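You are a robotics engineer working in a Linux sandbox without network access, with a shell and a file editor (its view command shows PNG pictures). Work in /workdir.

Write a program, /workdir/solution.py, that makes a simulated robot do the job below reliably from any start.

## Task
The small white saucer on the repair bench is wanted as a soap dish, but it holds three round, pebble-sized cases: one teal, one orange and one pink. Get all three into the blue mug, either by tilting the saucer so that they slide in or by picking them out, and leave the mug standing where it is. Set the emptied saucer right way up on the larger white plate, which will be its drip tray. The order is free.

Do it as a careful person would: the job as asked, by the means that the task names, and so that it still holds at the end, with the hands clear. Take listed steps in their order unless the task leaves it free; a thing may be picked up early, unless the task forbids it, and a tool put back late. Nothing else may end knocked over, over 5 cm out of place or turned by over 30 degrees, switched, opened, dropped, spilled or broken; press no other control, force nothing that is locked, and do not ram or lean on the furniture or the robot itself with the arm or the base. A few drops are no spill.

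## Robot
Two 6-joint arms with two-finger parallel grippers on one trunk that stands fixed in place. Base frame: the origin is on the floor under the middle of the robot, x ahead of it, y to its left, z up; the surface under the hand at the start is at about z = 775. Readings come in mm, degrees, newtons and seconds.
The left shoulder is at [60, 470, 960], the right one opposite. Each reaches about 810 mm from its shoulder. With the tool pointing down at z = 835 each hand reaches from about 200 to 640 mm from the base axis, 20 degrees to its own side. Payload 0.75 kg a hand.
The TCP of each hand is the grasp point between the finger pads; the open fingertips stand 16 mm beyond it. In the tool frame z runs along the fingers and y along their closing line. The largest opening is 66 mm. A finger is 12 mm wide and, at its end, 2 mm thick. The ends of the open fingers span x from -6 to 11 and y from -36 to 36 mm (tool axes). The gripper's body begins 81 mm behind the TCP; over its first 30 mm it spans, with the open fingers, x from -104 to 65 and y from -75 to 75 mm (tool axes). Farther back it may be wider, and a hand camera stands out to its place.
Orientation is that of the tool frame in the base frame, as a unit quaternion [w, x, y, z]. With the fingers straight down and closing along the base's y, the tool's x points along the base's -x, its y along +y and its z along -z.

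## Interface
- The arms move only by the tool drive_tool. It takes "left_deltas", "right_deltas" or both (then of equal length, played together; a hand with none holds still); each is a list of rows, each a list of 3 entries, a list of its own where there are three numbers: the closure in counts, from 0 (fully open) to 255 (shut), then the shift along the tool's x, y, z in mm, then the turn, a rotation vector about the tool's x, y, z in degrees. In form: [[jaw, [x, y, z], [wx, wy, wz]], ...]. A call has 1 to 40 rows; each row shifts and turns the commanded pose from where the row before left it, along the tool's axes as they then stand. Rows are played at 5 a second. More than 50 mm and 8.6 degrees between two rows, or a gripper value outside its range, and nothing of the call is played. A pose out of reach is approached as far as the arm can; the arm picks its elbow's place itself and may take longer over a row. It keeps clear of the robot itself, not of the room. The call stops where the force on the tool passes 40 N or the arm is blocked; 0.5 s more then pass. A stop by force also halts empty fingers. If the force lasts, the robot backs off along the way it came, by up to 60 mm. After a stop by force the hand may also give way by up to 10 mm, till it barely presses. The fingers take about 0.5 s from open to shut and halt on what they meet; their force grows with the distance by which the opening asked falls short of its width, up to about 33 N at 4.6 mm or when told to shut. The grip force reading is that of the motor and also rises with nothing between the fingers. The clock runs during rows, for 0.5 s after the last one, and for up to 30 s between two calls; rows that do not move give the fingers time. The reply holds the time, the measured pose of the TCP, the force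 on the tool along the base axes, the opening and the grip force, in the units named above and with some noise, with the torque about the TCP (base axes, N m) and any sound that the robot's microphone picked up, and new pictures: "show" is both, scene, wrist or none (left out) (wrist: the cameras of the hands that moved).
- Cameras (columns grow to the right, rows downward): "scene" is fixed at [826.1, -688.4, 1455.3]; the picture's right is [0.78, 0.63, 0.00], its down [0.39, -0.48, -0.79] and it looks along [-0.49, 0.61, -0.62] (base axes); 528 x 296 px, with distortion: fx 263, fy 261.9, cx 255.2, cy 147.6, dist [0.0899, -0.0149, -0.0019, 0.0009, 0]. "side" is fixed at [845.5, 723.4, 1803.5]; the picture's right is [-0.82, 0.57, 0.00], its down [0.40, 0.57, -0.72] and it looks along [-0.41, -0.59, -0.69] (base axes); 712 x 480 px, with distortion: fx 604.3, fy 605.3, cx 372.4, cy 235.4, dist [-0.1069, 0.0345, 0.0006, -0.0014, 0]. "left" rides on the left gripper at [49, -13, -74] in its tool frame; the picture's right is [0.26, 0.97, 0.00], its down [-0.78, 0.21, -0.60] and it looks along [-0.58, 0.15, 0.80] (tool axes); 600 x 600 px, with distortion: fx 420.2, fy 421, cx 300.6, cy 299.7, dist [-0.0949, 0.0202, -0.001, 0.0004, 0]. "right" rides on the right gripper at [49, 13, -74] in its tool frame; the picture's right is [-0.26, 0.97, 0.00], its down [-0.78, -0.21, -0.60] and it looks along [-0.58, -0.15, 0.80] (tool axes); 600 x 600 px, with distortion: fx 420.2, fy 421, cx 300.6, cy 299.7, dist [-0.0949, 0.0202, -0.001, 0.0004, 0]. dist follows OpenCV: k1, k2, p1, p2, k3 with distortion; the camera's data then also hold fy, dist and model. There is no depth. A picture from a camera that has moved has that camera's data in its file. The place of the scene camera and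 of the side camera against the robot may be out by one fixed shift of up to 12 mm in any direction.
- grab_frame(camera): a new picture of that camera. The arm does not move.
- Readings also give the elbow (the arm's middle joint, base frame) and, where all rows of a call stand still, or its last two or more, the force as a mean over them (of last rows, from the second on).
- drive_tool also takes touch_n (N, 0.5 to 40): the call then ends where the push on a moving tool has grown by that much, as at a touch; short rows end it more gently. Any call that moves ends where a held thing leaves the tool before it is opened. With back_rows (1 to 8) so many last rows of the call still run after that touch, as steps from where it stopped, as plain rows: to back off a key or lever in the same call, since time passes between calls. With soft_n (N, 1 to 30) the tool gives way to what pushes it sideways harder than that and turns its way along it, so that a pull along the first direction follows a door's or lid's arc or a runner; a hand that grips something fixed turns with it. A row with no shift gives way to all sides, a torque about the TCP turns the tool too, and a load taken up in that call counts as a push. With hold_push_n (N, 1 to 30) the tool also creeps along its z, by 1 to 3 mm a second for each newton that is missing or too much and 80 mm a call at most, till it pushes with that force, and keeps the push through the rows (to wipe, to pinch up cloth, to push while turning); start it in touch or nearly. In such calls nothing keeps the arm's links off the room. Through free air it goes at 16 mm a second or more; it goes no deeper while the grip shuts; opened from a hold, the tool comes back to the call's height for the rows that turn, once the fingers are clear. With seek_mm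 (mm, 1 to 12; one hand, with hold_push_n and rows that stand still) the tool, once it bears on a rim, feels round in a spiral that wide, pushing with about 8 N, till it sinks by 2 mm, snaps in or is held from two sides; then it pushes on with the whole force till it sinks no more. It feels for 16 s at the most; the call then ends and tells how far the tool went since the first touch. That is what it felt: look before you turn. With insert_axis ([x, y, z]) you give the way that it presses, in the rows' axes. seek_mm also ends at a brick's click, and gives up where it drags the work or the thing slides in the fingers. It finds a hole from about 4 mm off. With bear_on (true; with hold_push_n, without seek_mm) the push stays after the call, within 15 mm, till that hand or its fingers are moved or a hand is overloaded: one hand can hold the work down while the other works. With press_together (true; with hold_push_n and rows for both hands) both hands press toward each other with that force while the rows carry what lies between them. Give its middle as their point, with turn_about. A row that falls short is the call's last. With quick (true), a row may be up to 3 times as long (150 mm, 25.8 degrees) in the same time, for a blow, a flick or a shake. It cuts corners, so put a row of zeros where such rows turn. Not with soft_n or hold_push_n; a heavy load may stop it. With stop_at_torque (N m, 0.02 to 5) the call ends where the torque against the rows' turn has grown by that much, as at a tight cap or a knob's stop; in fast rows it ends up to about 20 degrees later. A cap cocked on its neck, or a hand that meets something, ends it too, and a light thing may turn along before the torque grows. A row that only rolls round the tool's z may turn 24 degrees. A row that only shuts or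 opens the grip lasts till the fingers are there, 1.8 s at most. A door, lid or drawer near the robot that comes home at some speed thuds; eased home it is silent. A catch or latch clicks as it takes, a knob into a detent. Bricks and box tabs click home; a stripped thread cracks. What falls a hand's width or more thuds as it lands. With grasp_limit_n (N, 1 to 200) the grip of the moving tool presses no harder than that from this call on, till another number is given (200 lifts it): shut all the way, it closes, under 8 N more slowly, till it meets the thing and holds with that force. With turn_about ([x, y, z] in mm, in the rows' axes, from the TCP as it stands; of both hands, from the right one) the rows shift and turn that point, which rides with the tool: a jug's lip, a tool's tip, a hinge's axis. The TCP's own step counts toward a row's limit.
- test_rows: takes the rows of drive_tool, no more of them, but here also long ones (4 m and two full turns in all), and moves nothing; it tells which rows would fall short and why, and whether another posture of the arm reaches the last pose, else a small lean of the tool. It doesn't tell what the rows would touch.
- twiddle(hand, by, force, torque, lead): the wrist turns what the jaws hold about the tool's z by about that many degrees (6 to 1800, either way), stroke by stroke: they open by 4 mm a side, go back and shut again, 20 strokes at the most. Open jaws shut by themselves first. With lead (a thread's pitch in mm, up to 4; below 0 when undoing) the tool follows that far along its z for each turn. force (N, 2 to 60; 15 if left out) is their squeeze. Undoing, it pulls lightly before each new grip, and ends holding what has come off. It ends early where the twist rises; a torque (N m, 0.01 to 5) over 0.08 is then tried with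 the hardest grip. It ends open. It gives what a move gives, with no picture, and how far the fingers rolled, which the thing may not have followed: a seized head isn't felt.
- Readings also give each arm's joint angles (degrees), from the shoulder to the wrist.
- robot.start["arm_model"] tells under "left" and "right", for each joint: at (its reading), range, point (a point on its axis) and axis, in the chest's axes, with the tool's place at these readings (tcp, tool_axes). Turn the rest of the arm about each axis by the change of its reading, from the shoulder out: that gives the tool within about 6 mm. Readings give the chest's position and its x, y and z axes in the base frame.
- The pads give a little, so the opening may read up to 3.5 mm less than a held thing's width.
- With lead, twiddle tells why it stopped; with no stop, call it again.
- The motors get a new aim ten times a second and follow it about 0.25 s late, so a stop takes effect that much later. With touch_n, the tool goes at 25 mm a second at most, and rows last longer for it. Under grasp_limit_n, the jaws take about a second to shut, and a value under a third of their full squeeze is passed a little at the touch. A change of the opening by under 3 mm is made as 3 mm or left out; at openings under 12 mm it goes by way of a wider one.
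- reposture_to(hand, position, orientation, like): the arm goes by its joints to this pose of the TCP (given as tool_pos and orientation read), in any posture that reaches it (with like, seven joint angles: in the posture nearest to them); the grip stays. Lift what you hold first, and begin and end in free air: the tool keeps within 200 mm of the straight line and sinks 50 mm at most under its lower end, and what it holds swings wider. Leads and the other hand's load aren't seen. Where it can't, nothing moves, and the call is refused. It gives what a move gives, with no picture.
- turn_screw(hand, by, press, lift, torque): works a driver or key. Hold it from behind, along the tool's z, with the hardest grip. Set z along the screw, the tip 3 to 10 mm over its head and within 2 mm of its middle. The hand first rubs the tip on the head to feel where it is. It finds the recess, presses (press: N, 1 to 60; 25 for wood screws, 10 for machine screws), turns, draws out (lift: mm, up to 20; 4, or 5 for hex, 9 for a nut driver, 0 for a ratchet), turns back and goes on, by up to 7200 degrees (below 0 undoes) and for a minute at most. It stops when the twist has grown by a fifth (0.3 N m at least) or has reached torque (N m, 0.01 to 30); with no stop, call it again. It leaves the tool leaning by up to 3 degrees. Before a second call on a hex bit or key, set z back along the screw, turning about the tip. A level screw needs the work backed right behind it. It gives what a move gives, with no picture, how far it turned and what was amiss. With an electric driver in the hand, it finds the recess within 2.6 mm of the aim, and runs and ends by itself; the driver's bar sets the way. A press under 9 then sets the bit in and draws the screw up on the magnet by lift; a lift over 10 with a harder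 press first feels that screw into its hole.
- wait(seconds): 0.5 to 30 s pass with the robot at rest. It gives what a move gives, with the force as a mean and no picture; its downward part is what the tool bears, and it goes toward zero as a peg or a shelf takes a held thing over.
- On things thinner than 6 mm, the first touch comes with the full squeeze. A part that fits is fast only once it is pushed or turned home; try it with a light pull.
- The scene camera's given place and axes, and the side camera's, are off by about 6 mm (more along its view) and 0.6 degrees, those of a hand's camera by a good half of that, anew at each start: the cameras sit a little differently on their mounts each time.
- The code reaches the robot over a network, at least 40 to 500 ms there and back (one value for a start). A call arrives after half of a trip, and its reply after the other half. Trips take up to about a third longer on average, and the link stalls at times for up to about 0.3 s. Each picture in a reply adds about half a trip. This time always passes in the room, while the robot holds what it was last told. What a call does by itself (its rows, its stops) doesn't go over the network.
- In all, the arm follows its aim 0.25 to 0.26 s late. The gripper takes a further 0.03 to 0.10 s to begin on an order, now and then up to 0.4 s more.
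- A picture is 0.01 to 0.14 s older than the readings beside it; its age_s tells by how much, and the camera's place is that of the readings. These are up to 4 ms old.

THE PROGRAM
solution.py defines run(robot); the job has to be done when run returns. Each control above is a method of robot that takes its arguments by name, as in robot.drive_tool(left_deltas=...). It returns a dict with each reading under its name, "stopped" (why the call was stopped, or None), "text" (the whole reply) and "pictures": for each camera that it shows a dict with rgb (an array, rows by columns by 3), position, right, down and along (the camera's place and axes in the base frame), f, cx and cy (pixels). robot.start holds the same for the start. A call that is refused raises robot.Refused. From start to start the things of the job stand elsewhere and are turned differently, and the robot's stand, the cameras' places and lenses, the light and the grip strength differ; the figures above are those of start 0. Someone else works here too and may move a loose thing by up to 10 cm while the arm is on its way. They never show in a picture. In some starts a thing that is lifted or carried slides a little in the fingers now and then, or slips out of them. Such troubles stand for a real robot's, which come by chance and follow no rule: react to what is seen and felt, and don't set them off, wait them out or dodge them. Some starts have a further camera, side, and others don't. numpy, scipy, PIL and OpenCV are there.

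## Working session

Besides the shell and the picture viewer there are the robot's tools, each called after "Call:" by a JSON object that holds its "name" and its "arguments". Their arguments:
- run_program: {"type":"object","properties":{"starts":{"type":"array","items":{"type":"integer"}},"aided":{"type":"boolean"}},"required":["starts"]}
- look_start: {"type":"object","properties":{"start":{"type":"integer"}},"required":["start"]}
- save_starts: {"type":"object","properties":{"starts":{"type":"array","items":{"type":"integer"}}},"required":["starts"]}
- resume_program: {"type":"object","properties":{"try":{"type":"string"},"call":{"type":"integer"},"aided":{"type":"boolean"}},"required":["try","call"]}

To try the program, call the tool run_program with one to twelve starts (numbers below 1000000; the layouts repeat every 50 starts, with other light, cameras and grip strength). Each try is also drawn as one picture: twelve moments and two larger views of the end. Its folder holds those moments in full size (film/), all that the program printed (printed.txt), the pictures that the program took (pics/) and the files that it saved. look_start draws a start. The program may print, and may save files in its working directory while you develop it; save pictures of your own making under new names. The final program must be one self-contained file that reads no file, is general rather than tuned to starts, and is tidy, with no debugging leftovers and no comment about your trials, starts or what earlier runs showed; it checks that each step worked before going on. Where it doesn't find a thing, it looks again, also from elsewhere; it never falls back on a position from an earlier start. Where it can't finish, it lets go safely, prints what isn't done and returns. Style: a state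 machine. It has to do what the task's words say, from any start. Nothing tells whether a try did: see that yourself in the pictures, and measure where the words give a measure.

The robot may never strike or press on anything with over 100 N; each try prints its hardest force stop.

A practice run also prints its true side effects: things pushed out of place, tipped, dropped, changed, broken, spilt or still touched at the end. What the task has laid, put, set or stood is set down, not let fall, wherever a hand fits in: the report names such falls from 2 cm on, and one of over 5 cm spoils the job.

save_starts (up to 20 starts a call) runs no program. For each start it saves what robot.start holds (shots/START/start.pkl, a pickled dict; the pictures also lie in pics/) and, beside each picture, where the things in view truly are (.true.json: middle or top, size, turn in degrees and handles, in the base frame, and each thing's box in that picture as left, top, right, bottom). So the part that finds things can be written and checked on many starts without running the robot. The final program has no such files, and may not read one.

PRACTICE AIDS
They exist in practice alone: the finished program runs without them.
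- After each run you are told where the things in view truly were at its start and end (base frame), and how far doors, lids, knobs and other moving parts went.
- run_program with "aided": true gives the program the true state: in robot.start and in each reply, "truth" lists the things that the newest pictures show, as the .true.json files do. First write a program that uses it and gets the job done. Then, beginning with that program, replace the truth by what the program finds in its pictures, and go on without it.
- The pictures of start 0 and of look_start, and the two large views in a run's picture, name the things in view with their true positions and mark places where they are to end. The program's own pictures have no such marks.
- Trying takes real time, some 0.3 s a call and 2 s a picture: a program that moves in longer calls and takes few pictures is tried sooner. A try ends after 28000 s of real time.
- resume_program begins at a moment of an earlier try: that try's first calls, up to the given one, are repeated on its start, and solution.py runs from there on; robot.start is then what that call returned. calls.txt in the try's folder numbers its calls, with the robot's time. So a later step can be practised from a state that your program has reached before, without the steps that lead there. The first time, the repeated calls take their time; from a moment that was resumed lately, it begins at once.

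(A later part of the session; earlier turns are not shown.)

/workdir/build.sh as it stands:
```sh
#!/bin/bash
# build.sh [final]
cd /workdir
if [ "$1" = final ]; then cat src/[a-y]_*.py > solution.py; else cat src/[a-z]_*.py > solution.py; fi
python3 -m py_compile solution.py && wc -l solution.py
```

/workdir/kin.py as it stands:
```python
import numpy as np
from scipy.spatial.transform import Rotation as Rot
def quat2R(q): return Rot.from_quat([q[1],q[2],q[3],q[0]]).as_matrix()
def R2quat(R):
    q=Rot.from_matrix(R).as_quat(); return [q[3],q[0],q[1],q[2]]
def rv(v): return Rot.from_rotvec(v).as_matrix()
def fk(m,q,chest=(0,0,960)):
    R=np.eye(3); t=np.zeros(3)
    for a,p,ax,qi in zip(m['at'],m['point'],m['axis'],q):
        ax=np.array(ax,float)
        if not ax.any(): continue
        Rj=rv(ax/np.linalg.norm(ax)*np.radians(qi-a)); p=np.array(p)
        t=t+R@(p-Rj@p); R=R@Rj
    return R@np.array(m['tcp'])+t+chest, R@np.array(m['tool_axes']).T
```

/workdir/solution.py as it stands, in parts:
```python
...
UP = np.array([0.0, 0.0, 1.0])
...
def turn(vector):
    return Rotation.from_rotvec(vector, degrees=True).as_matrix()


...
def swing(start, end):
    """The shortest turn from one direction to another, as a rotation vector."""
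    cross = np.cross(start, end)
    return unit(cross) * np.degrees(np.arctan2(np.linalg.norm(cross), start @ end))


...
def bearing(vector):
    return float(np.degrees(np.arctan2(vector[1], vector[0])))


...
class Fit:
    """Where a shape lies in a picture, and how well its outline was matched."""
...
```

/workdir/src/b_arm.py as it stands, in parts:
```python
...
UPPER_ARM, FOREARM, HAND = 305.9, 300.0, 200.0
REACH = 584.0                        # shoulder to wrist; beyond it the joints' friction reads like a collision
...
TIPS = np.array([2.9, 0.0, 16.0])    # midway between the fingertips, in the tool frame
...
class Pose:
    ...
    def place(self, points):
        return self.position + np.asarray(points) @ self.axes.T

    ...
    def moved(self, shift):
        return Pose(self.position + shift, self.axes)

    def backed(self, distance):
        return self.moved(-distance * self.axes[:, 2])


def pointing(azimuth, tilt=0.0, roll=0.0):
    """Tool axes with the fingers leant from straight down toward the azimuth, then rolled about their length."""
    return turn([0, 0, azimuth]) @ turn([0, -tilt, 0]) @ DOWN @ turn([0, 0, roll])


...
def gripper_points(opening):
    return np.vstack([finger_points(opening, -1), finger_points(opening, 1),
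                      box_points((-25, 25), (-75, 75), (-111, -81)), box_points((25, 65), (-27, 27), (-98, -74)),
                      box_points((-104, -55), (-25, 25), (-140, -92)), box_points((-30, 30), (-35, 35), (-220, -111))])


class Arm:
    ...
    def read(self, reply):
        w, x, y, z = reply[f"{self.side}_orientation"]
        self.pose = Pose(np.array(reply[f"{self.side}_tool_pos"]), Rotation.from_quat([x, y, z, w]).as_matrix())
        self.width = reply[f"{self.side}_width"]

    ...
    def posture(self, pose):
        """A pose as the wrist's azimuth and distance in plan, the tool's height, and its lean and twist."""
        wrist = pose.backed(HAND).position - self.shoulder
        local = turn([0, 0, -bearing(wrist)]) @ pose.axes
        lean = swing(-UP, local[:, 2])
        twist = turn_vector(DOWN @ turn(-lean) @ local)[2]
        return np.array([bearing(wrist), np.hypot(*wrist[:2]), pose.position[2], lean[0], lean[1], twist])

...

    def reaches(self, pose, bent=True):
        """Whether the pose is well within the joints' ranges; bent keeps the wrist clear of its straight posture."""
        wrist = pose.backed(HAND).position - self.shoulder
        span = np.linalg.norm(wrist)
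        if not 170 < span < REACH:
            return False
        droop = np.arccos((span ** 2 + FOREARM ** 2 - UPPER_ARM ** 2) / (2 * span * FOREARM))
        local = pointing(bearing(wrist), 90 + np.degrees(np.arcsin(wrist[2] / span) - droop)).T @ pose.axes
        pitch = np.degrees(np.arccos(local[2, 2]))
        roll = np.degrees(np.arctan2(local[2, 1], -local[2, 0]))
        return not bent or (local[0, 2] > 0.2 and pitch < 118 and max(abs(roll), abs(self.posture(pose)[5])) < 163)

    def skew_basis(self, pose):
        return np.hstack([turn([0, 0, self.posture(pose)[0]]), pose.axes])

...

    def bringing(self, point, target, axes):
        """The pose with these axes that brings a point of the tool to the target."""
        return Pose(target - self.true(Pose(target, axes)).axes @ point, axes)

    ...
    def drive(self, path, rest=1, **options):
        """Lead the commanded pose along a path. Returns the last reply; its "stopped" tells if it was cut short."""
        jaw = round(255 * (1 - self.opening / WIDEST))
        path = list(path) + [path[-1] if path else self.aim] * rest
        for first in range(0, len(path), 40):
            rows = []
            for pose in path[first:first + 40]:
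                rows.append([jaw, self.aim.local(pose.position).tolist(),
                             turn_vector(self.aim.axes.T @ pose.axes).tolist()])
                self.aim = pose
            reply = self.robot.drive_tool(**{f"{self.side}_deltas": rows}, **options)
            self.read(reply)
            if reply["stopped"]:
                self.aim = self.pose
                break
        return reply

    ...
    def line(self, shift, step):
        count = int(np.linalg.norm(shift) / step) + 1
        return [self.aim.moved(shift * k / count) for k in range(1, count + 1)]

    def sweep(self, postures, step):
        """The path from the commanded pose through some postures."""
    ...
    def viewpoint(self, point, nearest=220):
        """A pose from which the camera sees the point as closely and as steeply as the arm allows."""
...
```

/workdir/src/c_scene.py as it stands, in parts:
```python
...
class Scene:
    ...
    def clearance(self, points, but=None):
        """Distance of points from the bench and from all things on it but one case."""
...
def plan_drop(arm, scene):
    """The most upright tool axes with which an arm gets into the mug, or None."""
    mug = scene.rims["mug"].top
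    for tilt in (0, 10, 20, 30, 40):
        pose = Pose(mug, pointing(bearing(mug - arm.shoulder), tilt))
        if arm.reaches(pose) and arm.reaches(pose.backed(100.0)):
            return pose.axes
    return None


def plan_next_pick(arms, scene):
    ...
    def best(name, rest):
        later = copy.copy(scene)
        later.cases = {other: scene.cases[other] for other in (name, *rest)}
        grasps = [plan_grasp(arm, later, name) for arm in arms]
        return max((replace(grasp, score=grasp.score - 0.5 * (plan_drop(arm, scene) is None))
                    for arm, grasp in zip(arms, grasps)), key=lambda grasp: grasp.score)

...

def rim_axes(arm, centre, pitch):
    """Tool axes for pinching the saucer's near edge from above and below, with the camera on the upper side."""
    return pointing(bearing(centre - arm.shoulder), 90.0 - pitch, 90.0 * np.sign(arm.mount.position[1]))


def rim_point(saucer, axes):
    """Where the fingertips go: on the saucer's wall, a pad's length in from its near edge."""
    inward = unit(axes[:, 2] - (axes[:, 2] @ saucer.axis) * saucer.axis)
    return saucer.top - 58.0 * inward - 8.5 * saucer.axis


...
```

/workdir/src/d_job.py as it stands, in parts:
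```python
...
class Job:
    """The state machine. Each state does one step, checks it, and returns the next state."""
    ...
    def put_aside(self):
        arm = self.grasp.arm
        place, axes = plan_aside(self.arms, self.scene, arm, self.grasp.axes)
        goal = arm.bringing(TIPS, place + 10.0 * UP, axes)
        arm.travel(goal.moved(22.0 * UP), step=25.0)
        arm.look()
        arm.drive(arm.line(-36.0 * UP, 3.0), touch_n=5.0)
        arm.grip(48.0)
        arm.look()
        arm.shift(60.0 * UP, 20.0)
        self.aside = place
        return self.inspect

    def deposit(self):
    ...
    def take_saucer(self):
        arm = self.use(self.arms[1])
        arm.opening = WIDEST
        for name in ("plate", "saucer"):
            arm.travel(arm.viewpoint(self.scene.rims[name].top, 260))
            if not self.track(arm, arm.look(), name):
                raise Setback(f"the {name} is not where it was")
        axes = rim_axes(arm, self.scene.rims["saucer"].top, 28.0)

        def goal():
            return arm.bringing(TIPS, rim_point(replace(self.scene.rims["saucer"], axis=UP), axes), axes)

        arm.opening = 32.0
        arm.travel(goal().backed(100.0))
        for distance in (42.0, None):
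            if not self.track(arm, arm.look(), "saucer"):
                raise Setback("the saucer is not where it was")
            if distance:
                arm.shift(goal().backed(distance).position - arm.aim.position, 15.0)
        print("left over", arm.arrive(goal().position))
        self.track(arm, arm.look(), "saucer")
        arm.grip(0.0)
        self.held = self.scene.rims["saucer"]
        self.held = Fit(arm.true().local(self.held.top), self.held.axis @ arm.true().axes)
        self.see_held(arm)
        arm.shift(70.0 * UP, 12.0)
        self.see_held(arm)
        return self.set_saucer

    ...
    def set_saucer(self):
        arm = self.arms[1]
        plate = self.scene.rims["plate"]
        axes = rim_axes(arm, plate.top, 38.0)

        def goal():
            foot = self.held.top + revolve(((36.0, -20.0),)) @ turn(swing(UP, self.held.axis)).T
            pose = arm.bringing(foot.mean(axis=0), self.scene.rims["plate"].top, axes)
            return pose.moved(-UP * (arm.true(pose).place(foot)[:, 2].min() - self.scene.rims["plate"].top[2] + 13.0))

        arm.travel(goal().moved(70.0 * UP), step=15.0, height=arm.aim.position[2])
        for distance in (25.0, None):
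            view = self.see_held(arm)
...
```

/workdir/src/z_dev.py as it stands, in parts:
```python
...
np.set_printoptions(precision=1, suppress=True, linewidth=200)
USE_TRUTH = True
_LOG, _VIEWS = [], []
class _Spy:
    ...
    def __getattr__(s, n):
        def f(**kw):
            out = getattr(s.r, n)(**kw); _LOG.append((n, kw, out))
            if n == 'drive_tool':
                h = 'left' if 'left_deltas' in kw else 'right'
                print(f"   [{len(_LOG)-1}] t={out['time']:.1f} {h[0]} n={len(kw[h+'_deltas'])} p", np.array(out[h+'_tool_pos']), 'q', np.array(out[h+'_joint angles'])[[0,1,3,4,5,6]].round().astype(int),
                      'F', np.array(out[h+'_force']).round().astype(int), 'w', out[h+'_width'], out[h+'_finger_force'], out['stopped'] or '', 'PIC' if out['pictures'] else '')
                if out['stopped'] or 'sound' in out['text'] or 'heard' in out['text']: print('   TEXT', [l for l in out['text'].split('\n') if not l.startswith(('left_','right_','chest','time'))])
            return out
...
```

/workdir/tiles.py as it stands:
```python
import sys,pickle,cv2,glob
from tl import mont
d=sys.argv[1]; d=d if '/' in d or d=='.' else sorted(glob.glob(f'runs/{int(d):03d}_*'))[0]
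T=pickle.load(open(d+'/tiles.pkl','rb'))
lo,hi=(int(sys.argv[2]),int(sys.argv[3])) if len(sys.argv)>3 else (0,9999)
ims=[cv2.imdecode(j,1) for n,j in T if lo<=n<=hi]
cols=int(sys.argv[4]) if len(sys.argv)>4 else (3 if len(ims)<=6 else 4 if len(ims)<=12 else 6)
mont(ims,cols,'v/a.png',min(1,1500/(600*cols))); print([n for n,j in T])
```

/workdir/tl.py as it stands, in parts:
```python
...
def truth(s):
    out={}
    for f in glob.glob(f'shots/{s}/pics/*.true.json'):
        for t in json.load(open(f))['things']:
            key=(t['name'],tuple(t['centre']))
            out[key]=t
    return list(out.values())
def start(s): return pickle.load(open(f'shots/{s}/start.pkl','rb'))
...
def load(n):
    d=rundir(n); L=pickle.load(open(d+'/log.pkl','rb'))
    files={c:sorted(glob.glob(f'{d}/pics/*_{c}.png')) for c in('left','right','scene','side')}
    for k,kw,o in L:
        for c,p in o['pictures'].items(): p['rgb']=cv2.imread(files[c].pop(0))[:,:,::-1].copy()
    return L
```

```bash
cd /workdir; grep -E "PLAN|left over|at grasp|in mug|STATE" runs/009_start0/printed.txt; python3 tiles.py 9;  python3 lag.py 9 | cut -c1-190
```

```text
STATE _truth_survey
STATE inspect
STATE pick
      PLAN pink left 0.84 posture [-56.7 575.  849.7  11.9 -27.5 -23.4] 1.1s
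left over [-0.9  1.4  0.9]
at grasp [ 7.9  1.8 11.9] [ 7.6  0.7 12.5]
STATE deposit
left over [-1.8  2.2 -1. ]
in mug True
STATE inspect
STATE pick
      PLAN orange right 0.45 posture [ 42.6 558.4 850.5   0.  -10.    0. ] 0.4s
left over [ 0.  -0.9  1. ]
at grasp [ 3.3 -1.5 13.5] [ 4.9 -0.8 13.4]
STATE put_aside
STATE inspect
STATE pick
      PLAN teal left 0.8 posture [-51.6 578.8 848.9  -8.5 -39.1  12.2] 0.4s
left over [-0.8  0.2  0.5]
at grasp [ 7.3  0.5 11.8] [ 7.6 -0.4 12.5]
STATE deposit
left over [-0.  -0.1 -0.2]
in mug True
STATE inspect
STATE pick
      PLAN orange left 1.0 posture [-55.2 555.2 794.5   0.   -0.    0. ] 0.1s
left over [-0.3  1.3  0.4]
at grasp [ 5.   0.7 12.7] [ 3.9  0.4 12.5]
STATE deposit
left over [ 1.1 -0.8  0.8]
in mug True
STATE inspect
STATE take_saucer
[3, 5, 7, 9, 13, 15, 17, 20, 22, 25, 27, 29, 33, 36, 40, 42, 44, 46, 50, 52, 54, 57, 59, 61, 63, 65, 69, 71, 74, 77, 79, 82, 84, 86, 88]
  1 r q [ 15 -19 107   0  93   0] dcmd [-14.49 -26.12  23.41  -0.10   2.15 -29.43] lag [ 0.05  1.24 -0.53  0.13 -0.61 -0.01] e [ 6.00  2.30 -2.70] 
  2 l q [ 55  32  46   0  92   3] dcmd [ -5.27  13.09 -12.43  -0.66 -11.31 -57.40] lag [ 0.06 -0.96  0.71  0.16  0.18  0.31] e [-3.10  2.50  4.80] 
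  3 l q [ 55  32  46   0  93   3] dcmd [-0.00  0.00 -0.00 -0.00  0.00  0.00] lag [ 0.05 -0.89  0.57  0.16  0.25  0.30] e [-2.90  2.40  4.90] 
  4 l q [ 59  37  61 -15  55  31] dcmd [  3.48   5.45  15.40 -14.70 -37.41  28.25] lag [-0.28 -0.80  0.17  0.63 -0.02 -0.43] e [ 0.70  1.20  7.10] 
  5 l q [ 59  37  61 -15  55  31] dcmd [-0.00  0.00 -0.00  0.00 -0.00 -0.00] lag [-0.27 -0.81  0.35  0.60 -0.19 -0.37] e [ 0.60  1.30  6.20] 
  6 l q [ 58  48  53 -15  53  31] dcmd [-1.08 10.38 -8.00  0.11 -2.57 -0.50] lag [ 0.03 -0.68  0.37  0.50  0.24 -0.16] e [-2.10  0.30  4.50] 
  7 l q [ 58  48  53 -15  53  31] dcmd [ 0.00  0.00 -0.00  0.00  0.00  0.00] lag [ 0.03 -0.61  0.21  0.53  0.33 -0.20] e [-1.90  0.10  4.70] 
  8 l q [ 57  55  45 -14  52  30] dcmd [-1.01  7.31 -7.12  0.52 -0.44 -1.16] lag [ 0.04 -0.38  0.05  0.39  0.00 -0.11] e [-1.00 -1.20  3.80] 
  9 l q [ 57  55  45 -14  52  30] dcmd [ 0.00  0.00 -0.00 -0.00  0.00 -0.00] lag [ 0.03 -0.32 -0.08  0.41  0.07 -0.15] e [-0.80 -1.30  3.90] 
 10 l q [ 57  56  44 -14  53  29] dcmd [ 0.00 -0.00  0.00 -0.00 -0.00  0.00] lag [ 0.02  0.13 -1.04  0.50  0.91 -0.21] e [-0.30 -1.40  3.80] 
 11 l q [ 57  53  37 -12  65  26] dcmd [ 0.40 -6.25 -6.68  1.71 12.67 -3.16] lag [-0.19  3.12 -2.03  0.42  0.96 -0.43] e [  1.80  -0.50 -23.80] 
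 12 l q [ 35  17  87   0  78   0] dcmd [-22.19 -34.63  48.73  12.92  13.16 -26.69] lag [ 0.39  1.75 -0.49  0.39 -0.06  0.27] e [ -0.30  -5.00 -10.60] 
 13 l q [ 35  17  87   0  78   0] dcmd [ 0.00  0.00  0.00  0.00  0.00  0.00] lag [ 0.38  1.70 -0.41  0.39 -0.09  0.27] e [ -0.50  -4.80 -10.60] 
 14 l q [ 35  17  93   0  70   0] dcmd [ 0.35  2.95  5.03  0.00 -7.98  0.35] lag [ 0.00 -0.86  0.01  0.40  0.14 -0.27] e [-0.80 -1.10  6.40] 
 15 l q [ 35  17  93   0  70   0] dcmd [ 0.00  0.00  0.00  0.00  0.00  0.00] lag [-0.02 -0.82  0.02  0.43  0.19 -0.30] e [-1.00 -0.90  6.00] 
 16 l q [ 35  21  97   0  62   0] dcmd [-0.18  3.98  4.56  0.00 -8.54 -0.18] lag [ 0.09 -0.64 -0.48  0.42  0.40 -0.25] e [ 0.90 -3.00  7.00] 
 17 l q [ 35  21  97   0  62   0] dcmd [ 0.00  0.00  0.00  0.00  0.00  0.00] lag [ 0.07 -0.58 -0.48  0.46  0.46 -0.29] e [ 0.70 -2.80  6.60] 
 18 l q [ 35  21  97   0  61   0] dcmd [-0.00 -0.00  0.00 -0.00  0.00 -0.00] lag [ 0.09 -0.54 -0.31  0.43  0.14 -0.24] e [ 0.70 -2.90  5.50] 
 19 l q [ 35  17  89   0  76   0] dcmd [-0.00 -6.20 -8.91 -0.00 15.11  0.00] lag [-0.13  1.42  0.36  0.45  0.01 -0.38] e [ -1.80   0.60 -12.40] 
 20 l q [ 35  17  88   1  76   0] dcmd [ 0.00 -0.00  0.00 -0.00  0.00  0.00] lag [-0.20  1.25  0.26  0.64  0.09 -0.49] e [ -1.70   0.40 -10.70] 
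 21 l q [ 57  28  45   0  97   4] dcmd [ 21.74  13.52 -44.03  -0.68  20.53   3.71] lag [-0.26 -0.87  0.81  0.22  0.10 -0.23] e [-0.70  4.00  3.30] 
 22 l q [ 57  28  45   0  97   4] dcmd [ 0.00  0.00  0.00  0.00  0.00  0.00] lag [-0.27 -0.98  0.97  0.26 -0.11 -0.22] e [-0.70  3.80  3.50] 
 23 l q [ 15 -20 107   1  93   0] dcmd [-41.83 -49.63  62.98   0.68  -3.37  -3.77] lag [-0.16  0.65  0.20  0.73 -0.60  0.06] e [ 2.20 -2.50 -3.90] 
 24 r q [ 42  41  48   0  81   0] dcmd [ 27.61  61.83 -59.24  -0.01 -12.59   0.03] lag [-0.15 -0.48  0.44 -0.23 -0.08 -0.07] e [ 0.70 -2.50  2.40] 
 25 r q [ 42  41  48   0  81   0] dcmd [ 0.00  0.00 -0.00 -0.00  0.00  0.00] lag [-0.13 -0.42  0.30 -0.24 -0.01 -0.05] e [ 0.70 -2.20  2.50] 
 26 r q [44 50 43 -1 77  2] dcmd [ 1.63  9.24 -4.64 -0.29 -4.59  1.68] lag [-0.10 -0.52  0.23 -0.21  0.53 -0.12] e [-0.20 -2.70  3.80] 
 27 r q [44 50 43 -1 77  2] dcmd [-0.00  0.00 -0.00 -0.00  0.00 -0.00] lag [-0.10 -0.43  0.03 -0.21  0.64 -0.12] e [-0.00 -2.50  3.90] 
 28 r q [ 44  55  41   0  74   2] dcmd [-0.05  4.96 -1.97  0.00 -2.99 -0.03] lag [-0.05 -0.12 -0.37 -0.17  0.84 -0.06] e [-0.10 -1.60  2.90] 
 29 r q [ 44  55  41   0  74   2] dcmd [-0.00 -0.00 -0.00  0.00  0.00 -0.00] lag [-0.05 -0.02 -0.59 -0.17  0.95 -0.06] e [ 0.10 -1.40  3.00] 
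 30 r q [44 55 41 -1 74  2] dcmd [ 0.00 -0.00  0.00  0.00 -0.00  0.00] lag [-0.04 -0.22 -0.19 -0.25  0.29 -0.04] e [ 1.00 -0.80  3.20] 
 31 r q [44 50 36 -1 86  2] dcmd [ 0.01 -7.99 -3.83  0.01 11.82 -0.05] lag [ 0.08  2.60 -1.23 -0.24  0.62 -0.03] e [  0.40   0.40 -20.30] 
 32 r q [59 52 52 -1 66  2] dcmd [ 14.64   4.79  15.04  -0.07 -19.82   0.36] lag [-0.04 -0.50 -0.38 -0.56  0.34  0.03] e [ 2.80  0.40  7.20] 
 33 r q [59 52 52 -1 65  2] dcmd [-0.00  0.00 -0.00  0.00  0.00  0.00] lag [-0.03 -0.51 -0.24 -0.56  0.21  0.04] e [ 2.60  0.30  6.60] 
 34 r q [59 54 53 -1 63  2] dcmd [-0.05  1.71  0.66 -0.52 -2.15  0.05] lag [ 0.00  0.00  0.00  0.00  0.00  0.00] e [ 0.00  0.00  0.00] stopped in row 11 (right hand): the force on the tool c
 35 r q [59 54 53 -1 63  2] dcmd [ 0.00  0.00  0.00  0.00  0.00  0.00] lag [-0.02  0.02  0.02  0.07  0.05 -0.04] e [-0.20 -0.30 -0.40] 
 36 r q [59 54 53 -1 63  2] dcmd [ 0.00 -0.00  0.00  0.00 -0.00  0.00] lag [-0.02 -0.01  0.10  0.07  0.00 -0.04] e [-0.30 -0.40 -0.50] 
 37 r q [59 52 49 -1 71  2] dcmd [ 0.00 -3.98 -4.08  0.05  8.05 -0.13] lag [-0.00  1.71  0.32 -0.07  0.14  0.04] e [ -2.40  -4.50 -19.70] 
 38 r q [ 14 -20 106   1  94  -1] dcmd [-43.80 -70.55  58.06   0.82  22.26  -1.90] lag [-0.69  0.93 -1.38  0.81  0.46 -0.58] e [ 4.60  1.00  3.10] 
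 39 l q [ 54  36  45   0  90   3] dcmd [ 39.54  56.51 -62.68  -0.45  -3.81   2.55] lag [-0.07 -0.11  0.35  0.50  0.04  0.39] e [-1.50  0.30 -1.00] 
 40 l q [ 54  36  45   0  90   3] dcmd [-0.00  0.00 -0.00  0.00  0.00  0.00] lag [-0.06  0.00  0.11  0.50  0.16  0.40] e [-1.40  0.00 -0.80] 
 41 l q [ 50  37  68  15  37 -23] dcmd [ -4.59   0.35  25.31  15.72 -53.87 -25.76] lag [ 0.08  0.55 -1.50  0.04  0.96  0.55] e [ 0.70 -3.60  2.80] 
 42 l q [ 50  37  68  15  37 -22] dcmd [-0.00  0.00 -0.00 -0.00  0.00  0.00] lag [ 0.12  0.57 -1.46 -0.18  0.87  0.81] e [ 0.80 -3.50  2.30] 
 43 l q [ 51  50  56  14  36 -21] dcmd [  1.14  12.85 -13.34  -1.33   0.20   2.02] lag [-0.24  0.65 -0.80  0.46  0.47 -0.01] e [ 2.00  0.10 -2.70] 
 44 l q [ 51  50  55  14  37 -21] dcmd [-0.00 -0.00  0.00  0.00 -0.00 -0.00] lag [-0.22  0.70 -0.92  0.42  0.53  0.05] e [ 2.00 -0.20 -2.60] 
 45 l q [ 52  58  45  13  39 -19] dcmd [ 0.62  7.44 -9.38 -1.22  1.75  1.73] lag [-0.20  1.13 -1.74 -0.05  0.96  0.43] e [ 2.80 -0.40 -3.20] 
 46 l q [ 52  58  45  13  39 -19] dcmd [ 0.00 -0.00  0.00  0.00 -0.00 -0.00] lag [-0.19  1.17 -1.85 -0.07  1.01  0.47] e [ 2.80 -0.60 -3.10] 
 47 l q [ 52  58  45  12  39 -19] dcmd [ 0.00 -0.00  0.00 -0.00 -0.00  0.00] lag [-0.12  1.32 -2.18 -0.24  1.20  0.73] e [ 2.60 -1.30 -3.00] 
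 48 l q [ 51  52  42  10  49 -16] dcmd [-0.27 -8.65 -1.79 -2.04 10.29  2.72] lag [ 0.01  4.32 -3.09 -0.26  1.43  0.68] e [  2.00  -2.70 -32.30] 
 49 l q [ 36  18  85   1  79   0] dcmd [-16.15 -32.76  40.35 -10.68  31.24  16.61] lag [ 0.58  2.51 -0.78  0.51 -0.20  0.38] e [  0.30  -7.70 -15.00] 
 50 l q [ 36  18  85   1  79   0] dcmd [-0.00 -0.00  0.00 -0.00 -0.00  0.00] lag [ 0.55  2.46 -0.72  0.51 -0.21  0.50] e [  0.20  -7.40 -14.90] 
 51 l q [ 36  18  92   1  70   0] dcmd [ 0.18  2.51  7.17  0.00 -9.68  0.18] lag [ 0.19  0.25 -0.71  0.54  0.17  0.27] e [ 0.60 -4.30  1.60] 
 52 l q [ 36  18  92   1  70   0] dcmd [-0.00 -0.00  0.00 -0.00 -0.00 -0.00] lag [ 0.18  0.23 -0.59  0.54  0.08  0.26] e [ 0.40 -4.10  1.20] 
 53 l q [ 35  21  97   1  61   0] dcmd [-0.51  3.23  5.06 -0.00 -8.29 -0.51] lag [ 0.18  0.09 -0.45  0.54 -0.04  0.19] e [ 0.40 -4.00  1.40] 
 54 l q [ 35  21  97   1  61   0] dcmd [ 0.00  0.00  0.00 -0.00 -0.00  0.00] lag [ 0.16  0.15 -0.45  0.58  0.02  0.15] e [ 0.20 -3.80  1.00] 
 55 l q [35 21 98  1 61 -1] dcmd [-0.00 -0.00  0.00 -0.00  0.00 -0.00] lag [ 0.13  0.16 -0.08  0.59 -0.36  0.00] e [-0.40 -3.10 -0.80] 
 56 l q [ 35  17  89   1  76   0] dcmd [ 0.00 -6.15 -9.06 -0.00 15.21  0.00] lag [ 0.16  2.03  0.73  0.56 -0.65  0.17] e [ -3.00  -1.70 -18.70] 
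 57 l q [ 35  17  89   1  76   0] dcmd [-0.00  0.00 -0.00  0.00  0.00 -0.00] lag [ 0.17  2.00  0.29  0.56 -0.18  0.19] e [ -2.60  -2.10 -16.30] 
 58 l q [ 55  36  47   0  88   2] dcmd [ 20.39  21.31 -43.60  -0.45  12.30   3.02] lag [-0.57 -0.37  1.58  0.53 -0.92 -0.28] e [ 2.20  3.30 -5.00] 
 59 l q [ 55  36  47   0  88   2] dcmd [-0.00 -0.00  0.00  0.00  0.00  0.00] lag [-0.56 -0.34  1.51  0.53 -0.88 -0.27] e [ 2.20  3.20 -4.90] 
 60 l q [ 55  47  46   0  86   0] dcmd [-0.23 10.91  2.27  0.45 -3.18 -2.64] lag [-0.26  0.42 -1.36  0.25  0.42  0.42] e [ 3.30 -1.70  3.00] 
 61 l q [ 55  47  46   0  86   0] dcmd [ 0.00  0.00 -0.00  0.00  0.00  0.00] lag [-0.27  0.48 -1.38  0.30  0.48  0.41] e [ 3.10 -1.60  2.50] 
 62 l q [ 55  50  55   0  75   0] dcmd [ -0.19   2.31   8.44   0.00 -10.75  -0.19] lag [-0.06  0.26 -1.12  0.26  0.35  0.42] e [ 1.80 -3.10  3.20] 
 63 l q [ 55  50  55   0  75   0] dcmd [ 0.00  0.00  0.00  0.00  0.00  0.00] lag [-0.07  0.29 -1.04  0.31  0.34  0.40] e [ 1.50 -2.80  2.50] 
 64 l q [ 55  52  59   0  69   0] dcmd [-0.05  1.77  4.35  0.00 -6.13 -0.05] lag [-0.00  0.43 -1.27  0.27  0.32  0.45] e [ 1.80 -4.10  2.10] 
 65 l q [ 55  51  59   0  69   0] dcmd [ 0.00  0.00 -0.00 -0.00  0.00 -0.00] lag [ 0.00  0.41 -1.12  0.27  0.20  0.45] e [ 1.60 -3.90  1.60] 
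 66 l q [ 55  52  59   0  69   0] dcmd [ 0.00 -0.00  0.00 -0.00 -0.00 -0.00] lag [-0.02  0.47 -1.13  0.32  0.25  0.15] e [ 1.50 -3.60  1.10] 
 67 l q [ 55  47  52   0  83   0] dcmd [ 0.00 -6.55 -7.29 -0.00 13.84  0.00] lag [ 0.04  2.20 -0.94  0.28  0.28  0.44] e [ -1.10  -0.90 -16.20] 
 68 l q [ 36  17  86   1  79   0] dcmd [-19.43 -29.64  33.15   0.00  -3.50   0.20] lag [ 0.09  2.11  0.06  0.53 -0.17  0.02] e [ -0.90  -2.40 -16.10] 
 69 l q [ 36  17  86   1  79   0] dcmd [ 0.00  0.00 -0.00  0.00  0.00  0.00] lag [ 0.07  2.06  0.10  0.53 -0.17  0.01] e [ -1.00  -2.20 -16.00] 
 70 l q [ 35  19  91   1  70   0] dcmd [-0.06  3.19  5.96  0.00 -9.15 -0.06] lag [ 0.05  0.58 -1.04  0.58  0.28  0.05] e [ 2.00 -4.30  0.70] 
 71 l q [ 35  19  91   1  70   0] dcmd [ 0.00 -0.00  0.00  0.00  0.00  0.00] lag [ 0.06  0.57 -0.94  0.58  0.20  0.06] e [ 1.80 -4.20  0.30] 
 72 l q [ 35  21  97   1  62   0] dcmd [-0.41  2.66  5.58 -0.00 -8.24 -0.41] lag [ 0.24  0.23 -0.73  0.62  0.33  0.25] e [ 0.20 -4.70  1.70] 
 73 l q [35 21 97  1 62 -1] dcmd [-0.18  0.29 -0.17 -0.00 -0.12 -0.18] lag [ 0.27  0.15 -0.44  0.54  0.26  0.32] e [-0.90 -3.80  0.90] 
 74 l q [35 21 97  1 62 -1] dcmd [ 0.00  0.00 -0.00  0.00  0.00  0.00] lag [ 0.26  0.16 -0.38  0.54  0.19  0.31] e [-1.00 -3.70  0.60] 
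 75 l q [35 21 97  1 62 -1] dcmd [ 0.00  0.00  0.00 -0.00 -0.00 -0.00] lag [ 0.19  0.30 -0.45  0.57  0.24  0.22] e [-0.70 -3.40 -0.10] 
 76 l q [35 17 89  1 77 -1] dcmd [ 0.00 -6.08 -9.12 -0.00 15.20  0.00] lag [-0.21  2.29  0.26  0.53 -0.07 -0.04] e [ -1.10   0.50 -18.30] 
 77 l q [35 17 89  0 77 -1] dcmd [ 0.00  0.00 -0.00  0.00  0.00  0.00] lag [-0.21  2.20  0.20  0.50 -0.02 -0.03] e [ -0.90   0.50 -17.30] 
 78 l q [ 55  34  42   0  94   3] dcmd [ 20.93  17.89 -44.59  -0.56  16.72   3.91] lag [-0.30  1.13 -1.54  0.32  0.39  0.21] e [ 3.60 -2.20 -2.20] 
 79 l q [ 55  34  42   0  94   3] dcmd [-0.00 -0.00  0.00  0.00 -0.00  0.00] lag [-0.29  1.26 -1.71  0.32  0.42  0.22] e [ 3.80 -2.60 -2.50] 
 80 l q [ 15 -19 107   1  93   0] dcmd [-40.73 -53.39  63.40   0.56  -0.02  -3.13] lag [-0.47  1.35  0.07  0.67 -0.69 -0.26] e [ 4.70 -1.50 -6.30] 
 81 r q [  25   26   71    1  103    2] dcmd [  9.82  47.50 -36.31   0.89   8.79   2.56] lag [-0.24 -1.17  0.22  0.32  0.45 -0.36] e [-2.10 -1.70  8.20] 
 82 r q [  25   26   71    1  103    2] dcmd [-0.00 -0.00  0.00  0.00 -0.00 -0.00] lag [-0.22 -1.13  0.14  0.32  0.49 -0.35] e [-2.00 -1.50  8.30] 
 83 r q [ 45  29  56   0  95   2] dcmd [ 20.52   2.98 -14.34  -0.89  -8.61  -0.11] lag [-0.32 -0.80 -0.47  0.35  1.49 -0.10] e [-2.00 -4.30  9.40] 
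 84 r q [ 45  29  56   0  95   2] dcmd [-0.00 -0.00  0.00  0.00 -0.00 -0.00] lag [-0.31 -0.73 -0.62  0.35  1.56 -0.08] e [-1.90 -4.00  9.50] 
 85 r q [ 44  -1 129  13   2  62] dcmd [  -1.92  -20.93   86.82   -1.37 -127.94   88.29] lag [  0.22 -10.22 -14.48  14.10  36.60 -28.73] e [ 15.90  16.10  62.60] 
 86 r q [ 44  -1 129  11   2  64] dcmd [ 0.00  0.00 -0.00  0.00 -0.00 -0.00] lag [  0.28 -10.28 -14.34  12.54  36.39 -26.88] e [ 15.60  16.00  62.60] 
 87 r q [ 41   7 121  91   3 -18] dcmd [  -3.96    8.66   -9.58  173.64   67.87 -176.54] lag [  1.15 -10.35 -12.94 -81.70 -30.35  67.84] e [ 13.90  19.20  71.20] 
 88 r q [ 41   7 121  88   3 -15] dcmd [-0.00 -0.00  0.00  0.00  0.00 -0.00] lag [  1.19 -10.34 -12.99 -84.02 -30.44  70.53] e [ 13.90  19.20  71.10] 
```

View /workdir/v/a.png

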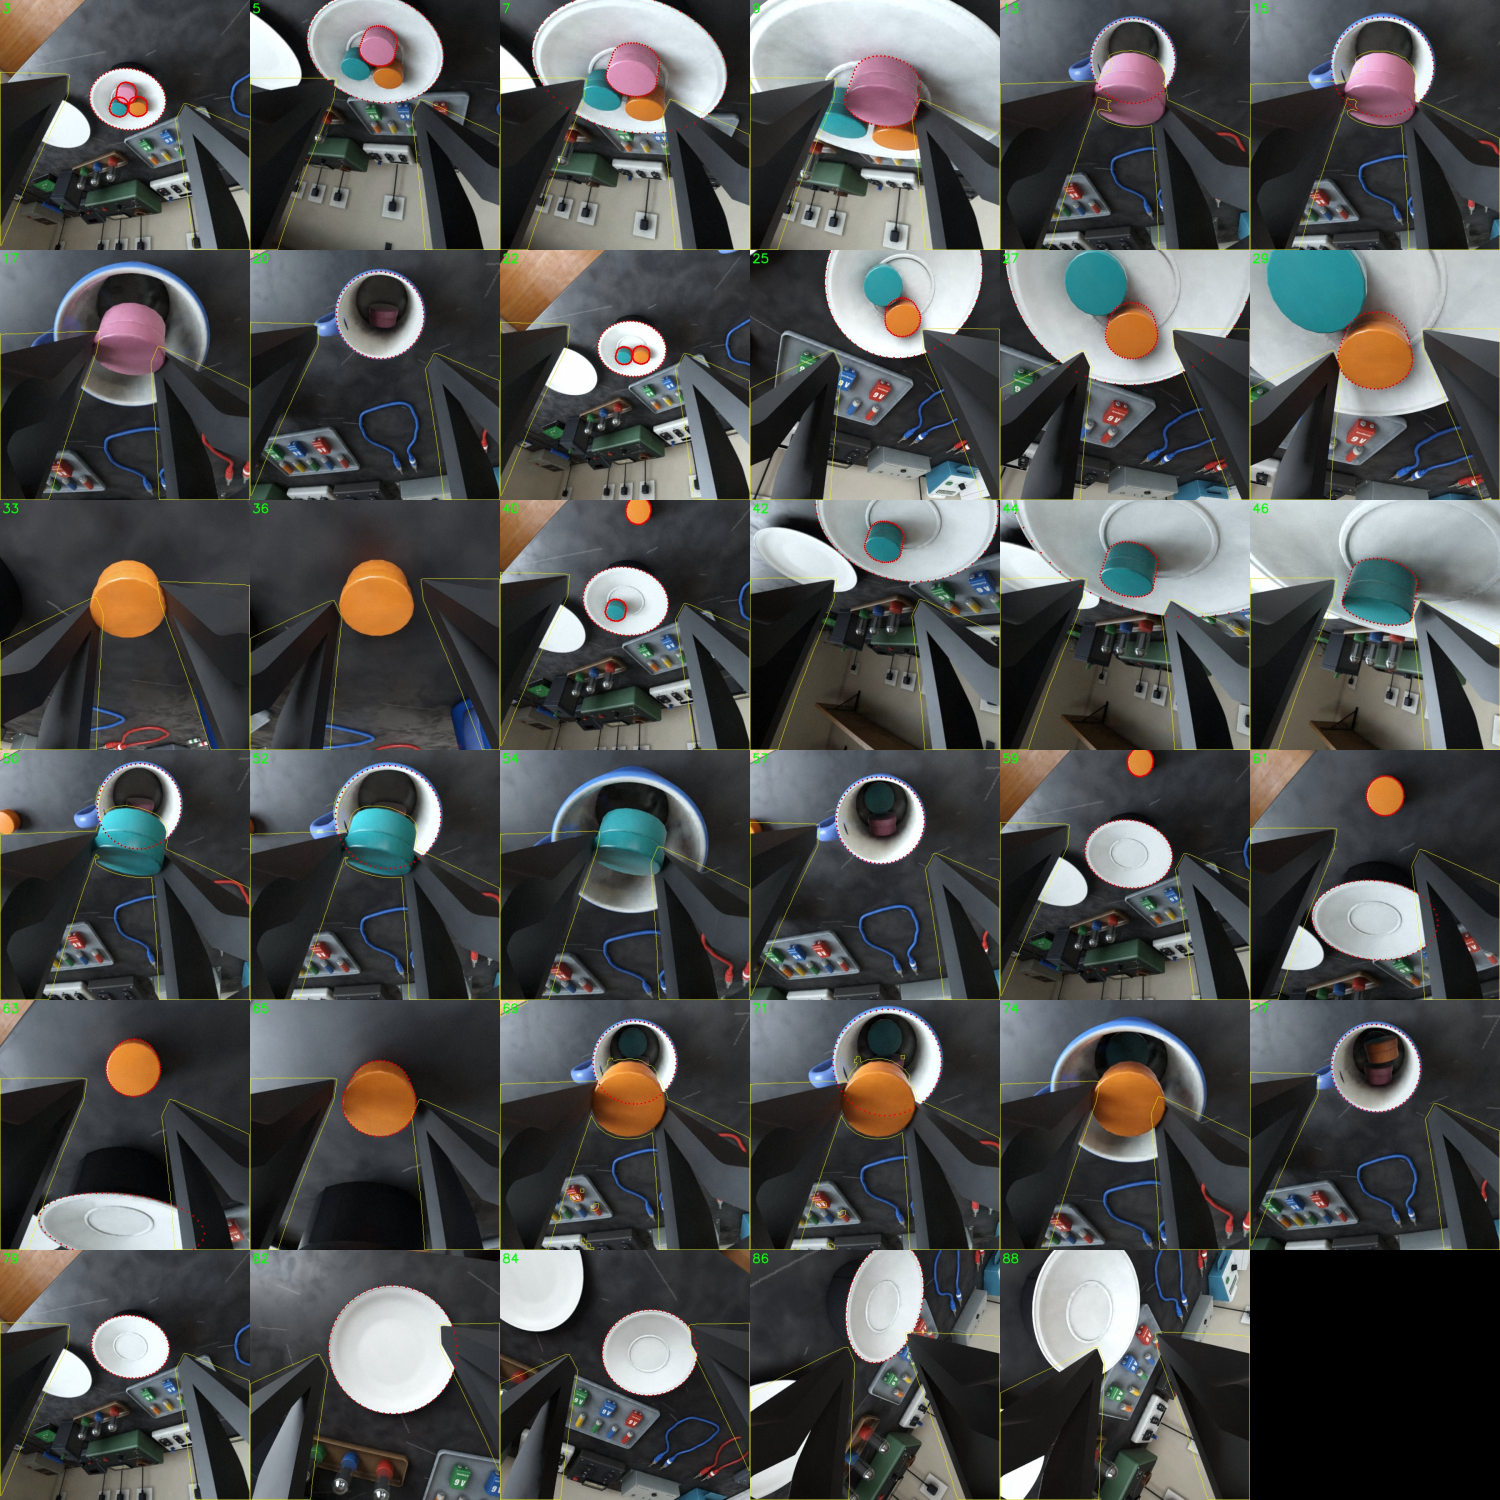

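```bash
cd /workdir; python3 - <<'EOF'
import pickle
L=pickle.load(open('runs/009_start0/log.pkl','rb'))
for i in (34,85,86,87):
    print(i,[l for l in L[i][2]['text'].split('\n') if not l.startswith(('left_','right_','chest','time'))], L[i][2]['stopped'])
print(L[85][2].keys())
EOF
sed -n '/rlook1/,$p' runs/003_start2/printed.txt | cut -c1-200
```

```text
34 ["right joints allow a turn about the tool's z of: [170.0, -170.0]", "stopped in row 11 (right hand): the force on the tool changed by as much as was asked; the commanded pose now lies on the row's line, as far along as the tool got"] stopped in row 11 (right hand): the force on the tool changed by as much as was asked; the commanded pose now lies on the row's line, as far along as the tool got
85 ["right hand out of reach, approached as far as the arm can: row 13 (row 13: the arm can't take that pose from this posture; short by 4.0 mm and 3.0 degrees)", "right joints allow a turn about the tool's z of: [160.0, -260.0]"] None
86 ["right joints allow a turn about the tool's z of: [160.0, -260.0]"] None
87 ["right joints allow a turn about the tool's z of: [220.0, -160.0]"] None
dict_keys(['stopped', 'text', 'time', 'left_tool_pos', 'left_orientation', 'left_force', 'left_moment', 'left_width', 'left_finger_force', 'left_joint angles', 'left_elbow', 'right_tool_pos', 'right_orientation', 'right_force', 'right_moment', 'right_width', 'right_finger_force', 'right_joint angles', 'right_elbow', 'right hand out of reach, approached as far as the arm can', "right joints allow a turn about the tool's z of", 'chest position', 'chest axes', 'truth', 'pictures'])
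rlook1       t=50.5 right cmd [ 398.1 -107.7  940. ] err [ -0.6   0.4 -11.3] rot [-1.1  1.3 -0. ] q [ 47.   14.2   0.  101.8   0.3  35.7  -0.1] F [10.9 11.5 -1.6] w 65.9 0.1 None
rlook2       t=52.4 right cmd [ 391.3 -115.   900. ] err [1.1 3.3 6.3] rot [ 0.3 -0.2  0.1] q [ 47.1  12.2   0.  125.3  -0.6 -12.9   0.6] F [1.9 1.2 6. ] w 65.9 0.1 None
rlook3       t=53.8 right cmd [ 404.9 -100.4  870. ] err [-1.9 -0.9  3. ] rot [-0.   0.1  0.2] q [ 47.   19.2   0.  122.6  -0.7 -16.6   0.7] F [-6.  -7.   6.1] w 65.9 0.1 None
up           t=55.7 right cmd [ 391.3 -115.   980. ] err [ -0.9  -2.2 -14.3] rot [-1.1  1.1 -0.2] q [ 46.9   3.3   0.  121.6  -2.5   1.6   2.6] F [ 1.7  0.2 -8.8] w 65.9 0.0 None
```

```bash
cd /workdir; python3 - <<'EOF'
p='src/b_arm.py'; s=open(p).read()
a=s.index("    def reaches(self"); b=s.index("    def skew_basis")
s=s[:a]+'''    def reaches(self, *poses):
        """Whether the poses are well within the joints' ranges, with the wrist bent clear of its singular line."""
        for pose in poses:
            wrist = pose.backed(HAND).position - self.shoulder
            span = np.linalg.norm(wrist)
            if not 170 < span < REACH:
                return False
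            droop = np.arccos((span ** 2 + FOREARM ** 2 - UPPER_ARM ** 2) / (2 * span * FOREARM))
            local = pointing(bearing(wrist), 90 + np.degrees(np.arcsin(wrist[2] / span) - droop)).T @ pose.axes
            bend = np.degrees(np.arccos(np.clip(local[2, 2], -1, 1)))
            rolls = bearing(local[:, 2]), bearing(local[2] * [-1, 1, 1]), self.posture(pose)[5]
            if not (22 < bend < 118 and max(map(abs, rolls)) < 160):
                return False
        return True

'''+s[b:]
s=s.replace('''    def bringing(self''','''    def unskewed(self, position, axes):
        """The axes to command at a position so that the hand truly has the given ones."""
        return turn(-self.skew_basis(Pose(position, axes)) @ self.skew) @ axes

    def bringing(self''')
s=s.replace('''        """Lead the commanded pose along a path. Returns the last reply; its "stopped" tells if it was cut short."""''','''        """Lead the commanded pose along a path. Returns the last reply; its "stopped" tells if it was cut short."""''')
s=s.replace('''            if reply["stopped"]:
                self.aim = self.pose
                break
''','''            if "out of reach" in reply["text"] and not reply["stopped"]:
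                reply = dict(reply, stopped="out of reach")
            if reply["stopped"]:
                self.aim = self.pose
                break
''')
open(p,'w').write(s)
p='src/c_scene.py'; s=open(p).read()
s=s.replace("if arm.reaches(pose) and arm.reaches(pose.backed(100.0)):","if arm.reaches(pose, pose.backed(100.0)):")
s=s.replace("grasp.score - 0.5 *","grasp.score - 0.65 *")
a=s.index("def rim_axes"); b=s.index("def rim_point")
s=s[:a]+'''def plan_pinch(arm, scene, saucer, pitches, opening):
    """Tool axes for a hand that holds the saucer's edge where the saucer lies, or None.

    The fingers close from above and below with the camera on the upper side, and point somewhat aside, which keeps
    the wrist bent. The flattest pitch with room under the gripper is taken.
    """
    side = np.sign(arm.mount.position[1])
    for pitch, aside in itertools.product(pitches, (25, 35, 15, 45, 55, 70)):
        level = pointing(bearing(saucer.top - arm.shoulder) + side * aside, 90.0 - pitch, side * 90.0)
        axes = turn(swing(UP, saucer.axis)) @ level
        pose = Pose(rim_point(saucer, axes) - axes @ TIPS, axes)
        if arm.reaches(pose, pose.backed(100.0), pose.moved(90.0 * UP)):
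            body = pose.place(gripper_points(opening)[gripper_points(opening)[:, 2] < -40])
            if scene.clearance(body, but="saucer").min() > 13.0:
                return axes
    return None


'''+s[b:]
open(p,'w').write(s)
p='src/d_job.py'; s=open(p).read()
s=s.replace('''        axes = rim_axes(arm, self.scene.rims["saucer"].top, 28.0)
''','''        saucer = replace(self.scene.rims["saucer"], axis=UP)
        axes = arm.unskewed(saucer.top, plan_pinch(arm, self.scene, saucer, range(28, 60, 3), 32.0))
''')
s=s.replace('''        axes = rim_axes(arm, plate.top, 38.0)
''','''        axes = arm.unskewed(plate.top, plan_pinch(arm, self.scene, Fit(plate.top + 9.0 * UP, UP), range(28, 60, 2), 14.0))
''')
open(p,'w').write(s)
p='src/z_dev.py'; s=open(p).read()
s=s.replace("if out['stopped'] or 'sound'","if out['stopped'] or 'reach' in out['text'] or 'sound'")
s=s.replace("    return self.inspect\n","    return getattr(self, FIRST)\n").replace("USE_TRUTH = True","USE_TRUTH = True\nFIRST = 'take_saucer'")
open(p,'w').write(s)
EOF
./build.sh; python3 - <<'EOF'
import sys,time,os; os.chdir('/workdir'); sys.path.insert(0,'/workdir')
from solution import *
from tl import *
class R: pass
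r=R(); r.start=start(0); J=Job(r); a=J.arms[1]
def q(pose):
    wrist = pose.backed(HAND).position - a.shoulder; span = np.linalg.norm(wrist)
    droop = np.arccos((span ** 2 + FOREARM ** 2 - UPPER_ARM ** 2) / (2 * span * FOREARM))
    local = pointing(bearing(wrist), 90 + np.degrees(np.arcsin(wrist[2] / span) - droop)).T @ pose.axes
    return np.array([span,bearing(local[:, 2]),np.degrees(np.arccos(local[2,2])), bearing(local[2] * [-1, 1, 1])]).round()
for s in range(0,30,2):
    r.start=dict(start(s),truth=truth(s)); J.survey(); S=J.scene.rims['saucer']; P=J.scene.rims['plate']
    A=plan_pinch(a,J.scene,S,range(28,60,3),32.); Q=Fit(P.top+9*UP,UP); B=plan_pinch(a,J.scene,Q,range(28,60,2),14.)
    pa=Pose(rim_point(S,A)-A@TIPS,A); pb=Pose(rim_point(Q,B)-B@TIPS,B)
    a.aim=a.viewpoint(S.top,260); e=a.posture(pa.backed(100)); path=a.sweep([np.r_[e[:2],940,e[3:]],e],35)
    print(s,S.top,P.top,'pitch',np.degrees(np.arcsin(-A[2,2])).round(),np.degrees(np.arcsin(-B[2,2])).round(),q(pa),q(pb),'min bend',min(q(p)[2] for p in path))
EOF
```

```text
1034 solution.py
0 [480. -70. 840.] [ 457. -307.  795.] pitch 28.0 36.0 [373. 117.  41. -56.] [245. 121.  46. -75.] min bend 42.0
2 [480. -20. 840.] [ 420. -235.  795.] pitch 28.0 36.0 [407. 113.  38. -50.] [245. 121.  46. -75.] min bend 39.0
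4 [480.  30. 840.] [ 440. -169.  795.] pitch 28.0 36.0 [443. 108.  36. -43.] [295. 119.  41. -67.] min bend 38.0
6 [480.  30. 840.] [ 496. -196.  795.] pitch 28.0 36.0 [443. 108.  36. -43.] [324. 117.  39. -63.] min bend 38.0
8 [480. -70. 840.] [ 501. -330.  795.] pitch 28.0 36.0 [373. 117.  41. -56.] [275. 120.  43. -71.] min bend 42.0
10 [480. -70. 840.] [ 401. -301.  795.] pitch 28.0 36.0 [373. 117.  41. -56.] [238. 100.  51. -74.] min bend 42.0
12 [530. -20. 840.] [ 486. -258.  795.] pitch 28.0 36.0 [441. 108.  36. -43.] [287. 120.  42. -69.] min bend 38.0
14 [480.  30. 840.] [ 404. -193.  795.] pitch 28.0 36.0 [443. 108.  36. -43.] [256. 121.  45. -74.] min bend 38.0
16 [480. -20. 840.] [ 460. -271.  795.] pitch 28.0 36.0 [407. 113.  38. -50.] [260. 121.  44. -73.] min bend 39.0
18 [480.  30. 840.] [ 429. -191.  795.] pitch 28.0 36.0 [443. 108.  36. -43.] [275. 120.  43. -71.] min bend 38.0
20 [480.  30. 840.] [ 434. -225.  795.] pitch 28.0 36.0 [443. 108.  36. -43.] [261. 121.  44. -73.] min bend 38.0
22 [480. -70. 840.] [ 437. -315.  795.] pitch 28.0 36.0 [373. 117.  41. -56.] [225. 121.  48. -78.] min bend 42.0
24 [480. -70. 840.] [ 425. -318.  795.] pitch 28.0 36.0 [373. 117.  41. -56.] [215. 120.  49. -80.] min bend 42.0
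26 [480. -20. 840.] [ 428. -240.  795.] pitch 28.0 36.0 [407. 113.  38. -50.] [249. 121.  46. -75.] min bend 39.0
28 [530. -70. 840.] [ 464. -287.  795.] pitch 28.0 36.0 [408. 113.  38. -50.] [257. 121.  45. -73.] min bend 39.0
```

Call:
{"name": "resume_program", "arguments": {"try": "009_start0", "call": 79, "aided": true}}

```text
start 0: the program ran to its end; ended at 181 s after 0 calls; force stops 0; side effects: none; picture: runs/010_start0/film.png
truly, at the start (base frame, mm): earplug case middle [480.0, -91.0, 836.0], turned -90.0 degrees; mug middle [406.0, 208.0, 822.0], turned -94.0 degrees; earplug case middle [500.0, -58.0, 836.0], turned -90.0 degrees; earplug case middle [460.0, -58.0, 836.0], turned -90.0 degrees; saucer middle [480.0, -70.0, 830.0], turned -90.0 degrees; side plate middle [457.0, -307.0, 785.0], turned -71.0 degrees; duct tape middle [480.0, -70.0, 799.0], turned -90.0 degrees; valve middle [680.0, -280.0, 820.0], turned -90.0 degrees; valve middle [680.0, -350.0, 820.0], turned -90.0 degrees; valve middle [680.0, -420.0, 820.0], turned -90.0 degrees; fume extractor switch middle [690.0, -511.0, 908.0], turned to -0.0 degrees (shut 0.0, open 36.0); valve tray middle [680.0, -350.0, 783.0], turned -90.0 degrees; nine volt battery middle [662.0, -140.0, 787.0], turned -90.0 degrees; nine volt battery middle [662.0, -70.0, 787.0], turned -90.0 degrees; fume extractor middle [700.0, -514.0, 835.0], turned -20.0 degrees
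truly, at the end (base frame, mm): earplug case middle [396.0, 227.0, 792.0], turned -59.0 degrees; mug middle [406.0, 208.0, 822.0], turned -94.0 degrees; earplug case middle [397.0, 234.0, 819.0], turned -91.0 degrees; earplug case middle [425.0, 220.0, 799.0], turned -105.0 degrees; saucer middle [479.0, -69.0, 830.0], turned -91.0 degrees; side plate middle [457.0, -307.0, 785.0], turned -71.0 degrees; duct tape middle [480.0, -70.0, 799.0], turned -90.0 degrees; nine volt battery middle [662.0, 0.0, 787.0], turned -90.0 degrees; nine volt battery middle [662.0, -70.0, 787.0], turned -90.0 degrees; blue lead middle [662.0, 168.0, 779.0]; nine volt battery middle [662.0, -140.0, 787.0], turned -90.0 degrees; fume extractor switch middle [690.0, -511.0, 908.0], turned to -0.0 degrees (shut 0.0, open 36.0); battery tray middle [700.0, -70.0, 781.0], turned -90.0 degrees
truly, parts that move: fume extractor switch turns from 0 (shut) to 36 (open) degrees: -0 at the start, -0 to -0 on the way, -0 at the end
Traceback (most recent call last):
  File "solution.py", line 1022, in run
    try: _run(_Spy(robot))
         ~~~~^^^^^^^^^^^^^
  File "solution.py", line 968, in run
    Job(robot).run()
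    ~~~^^^^^^^
  File "solution.py", line 786, in __init__
    self.arms = [Arm(robot, "left"), Arm(robot, "right")]
                                     ~~~^^^^^^^^^^^^^^^^
  File "solution.py", line 372, in __init__
    view = View(robot.start["pictures"][side])
                ~~~~~~~~~~~~~~~~~~~~~~~^^^^^^
KeyError: 'right'
```

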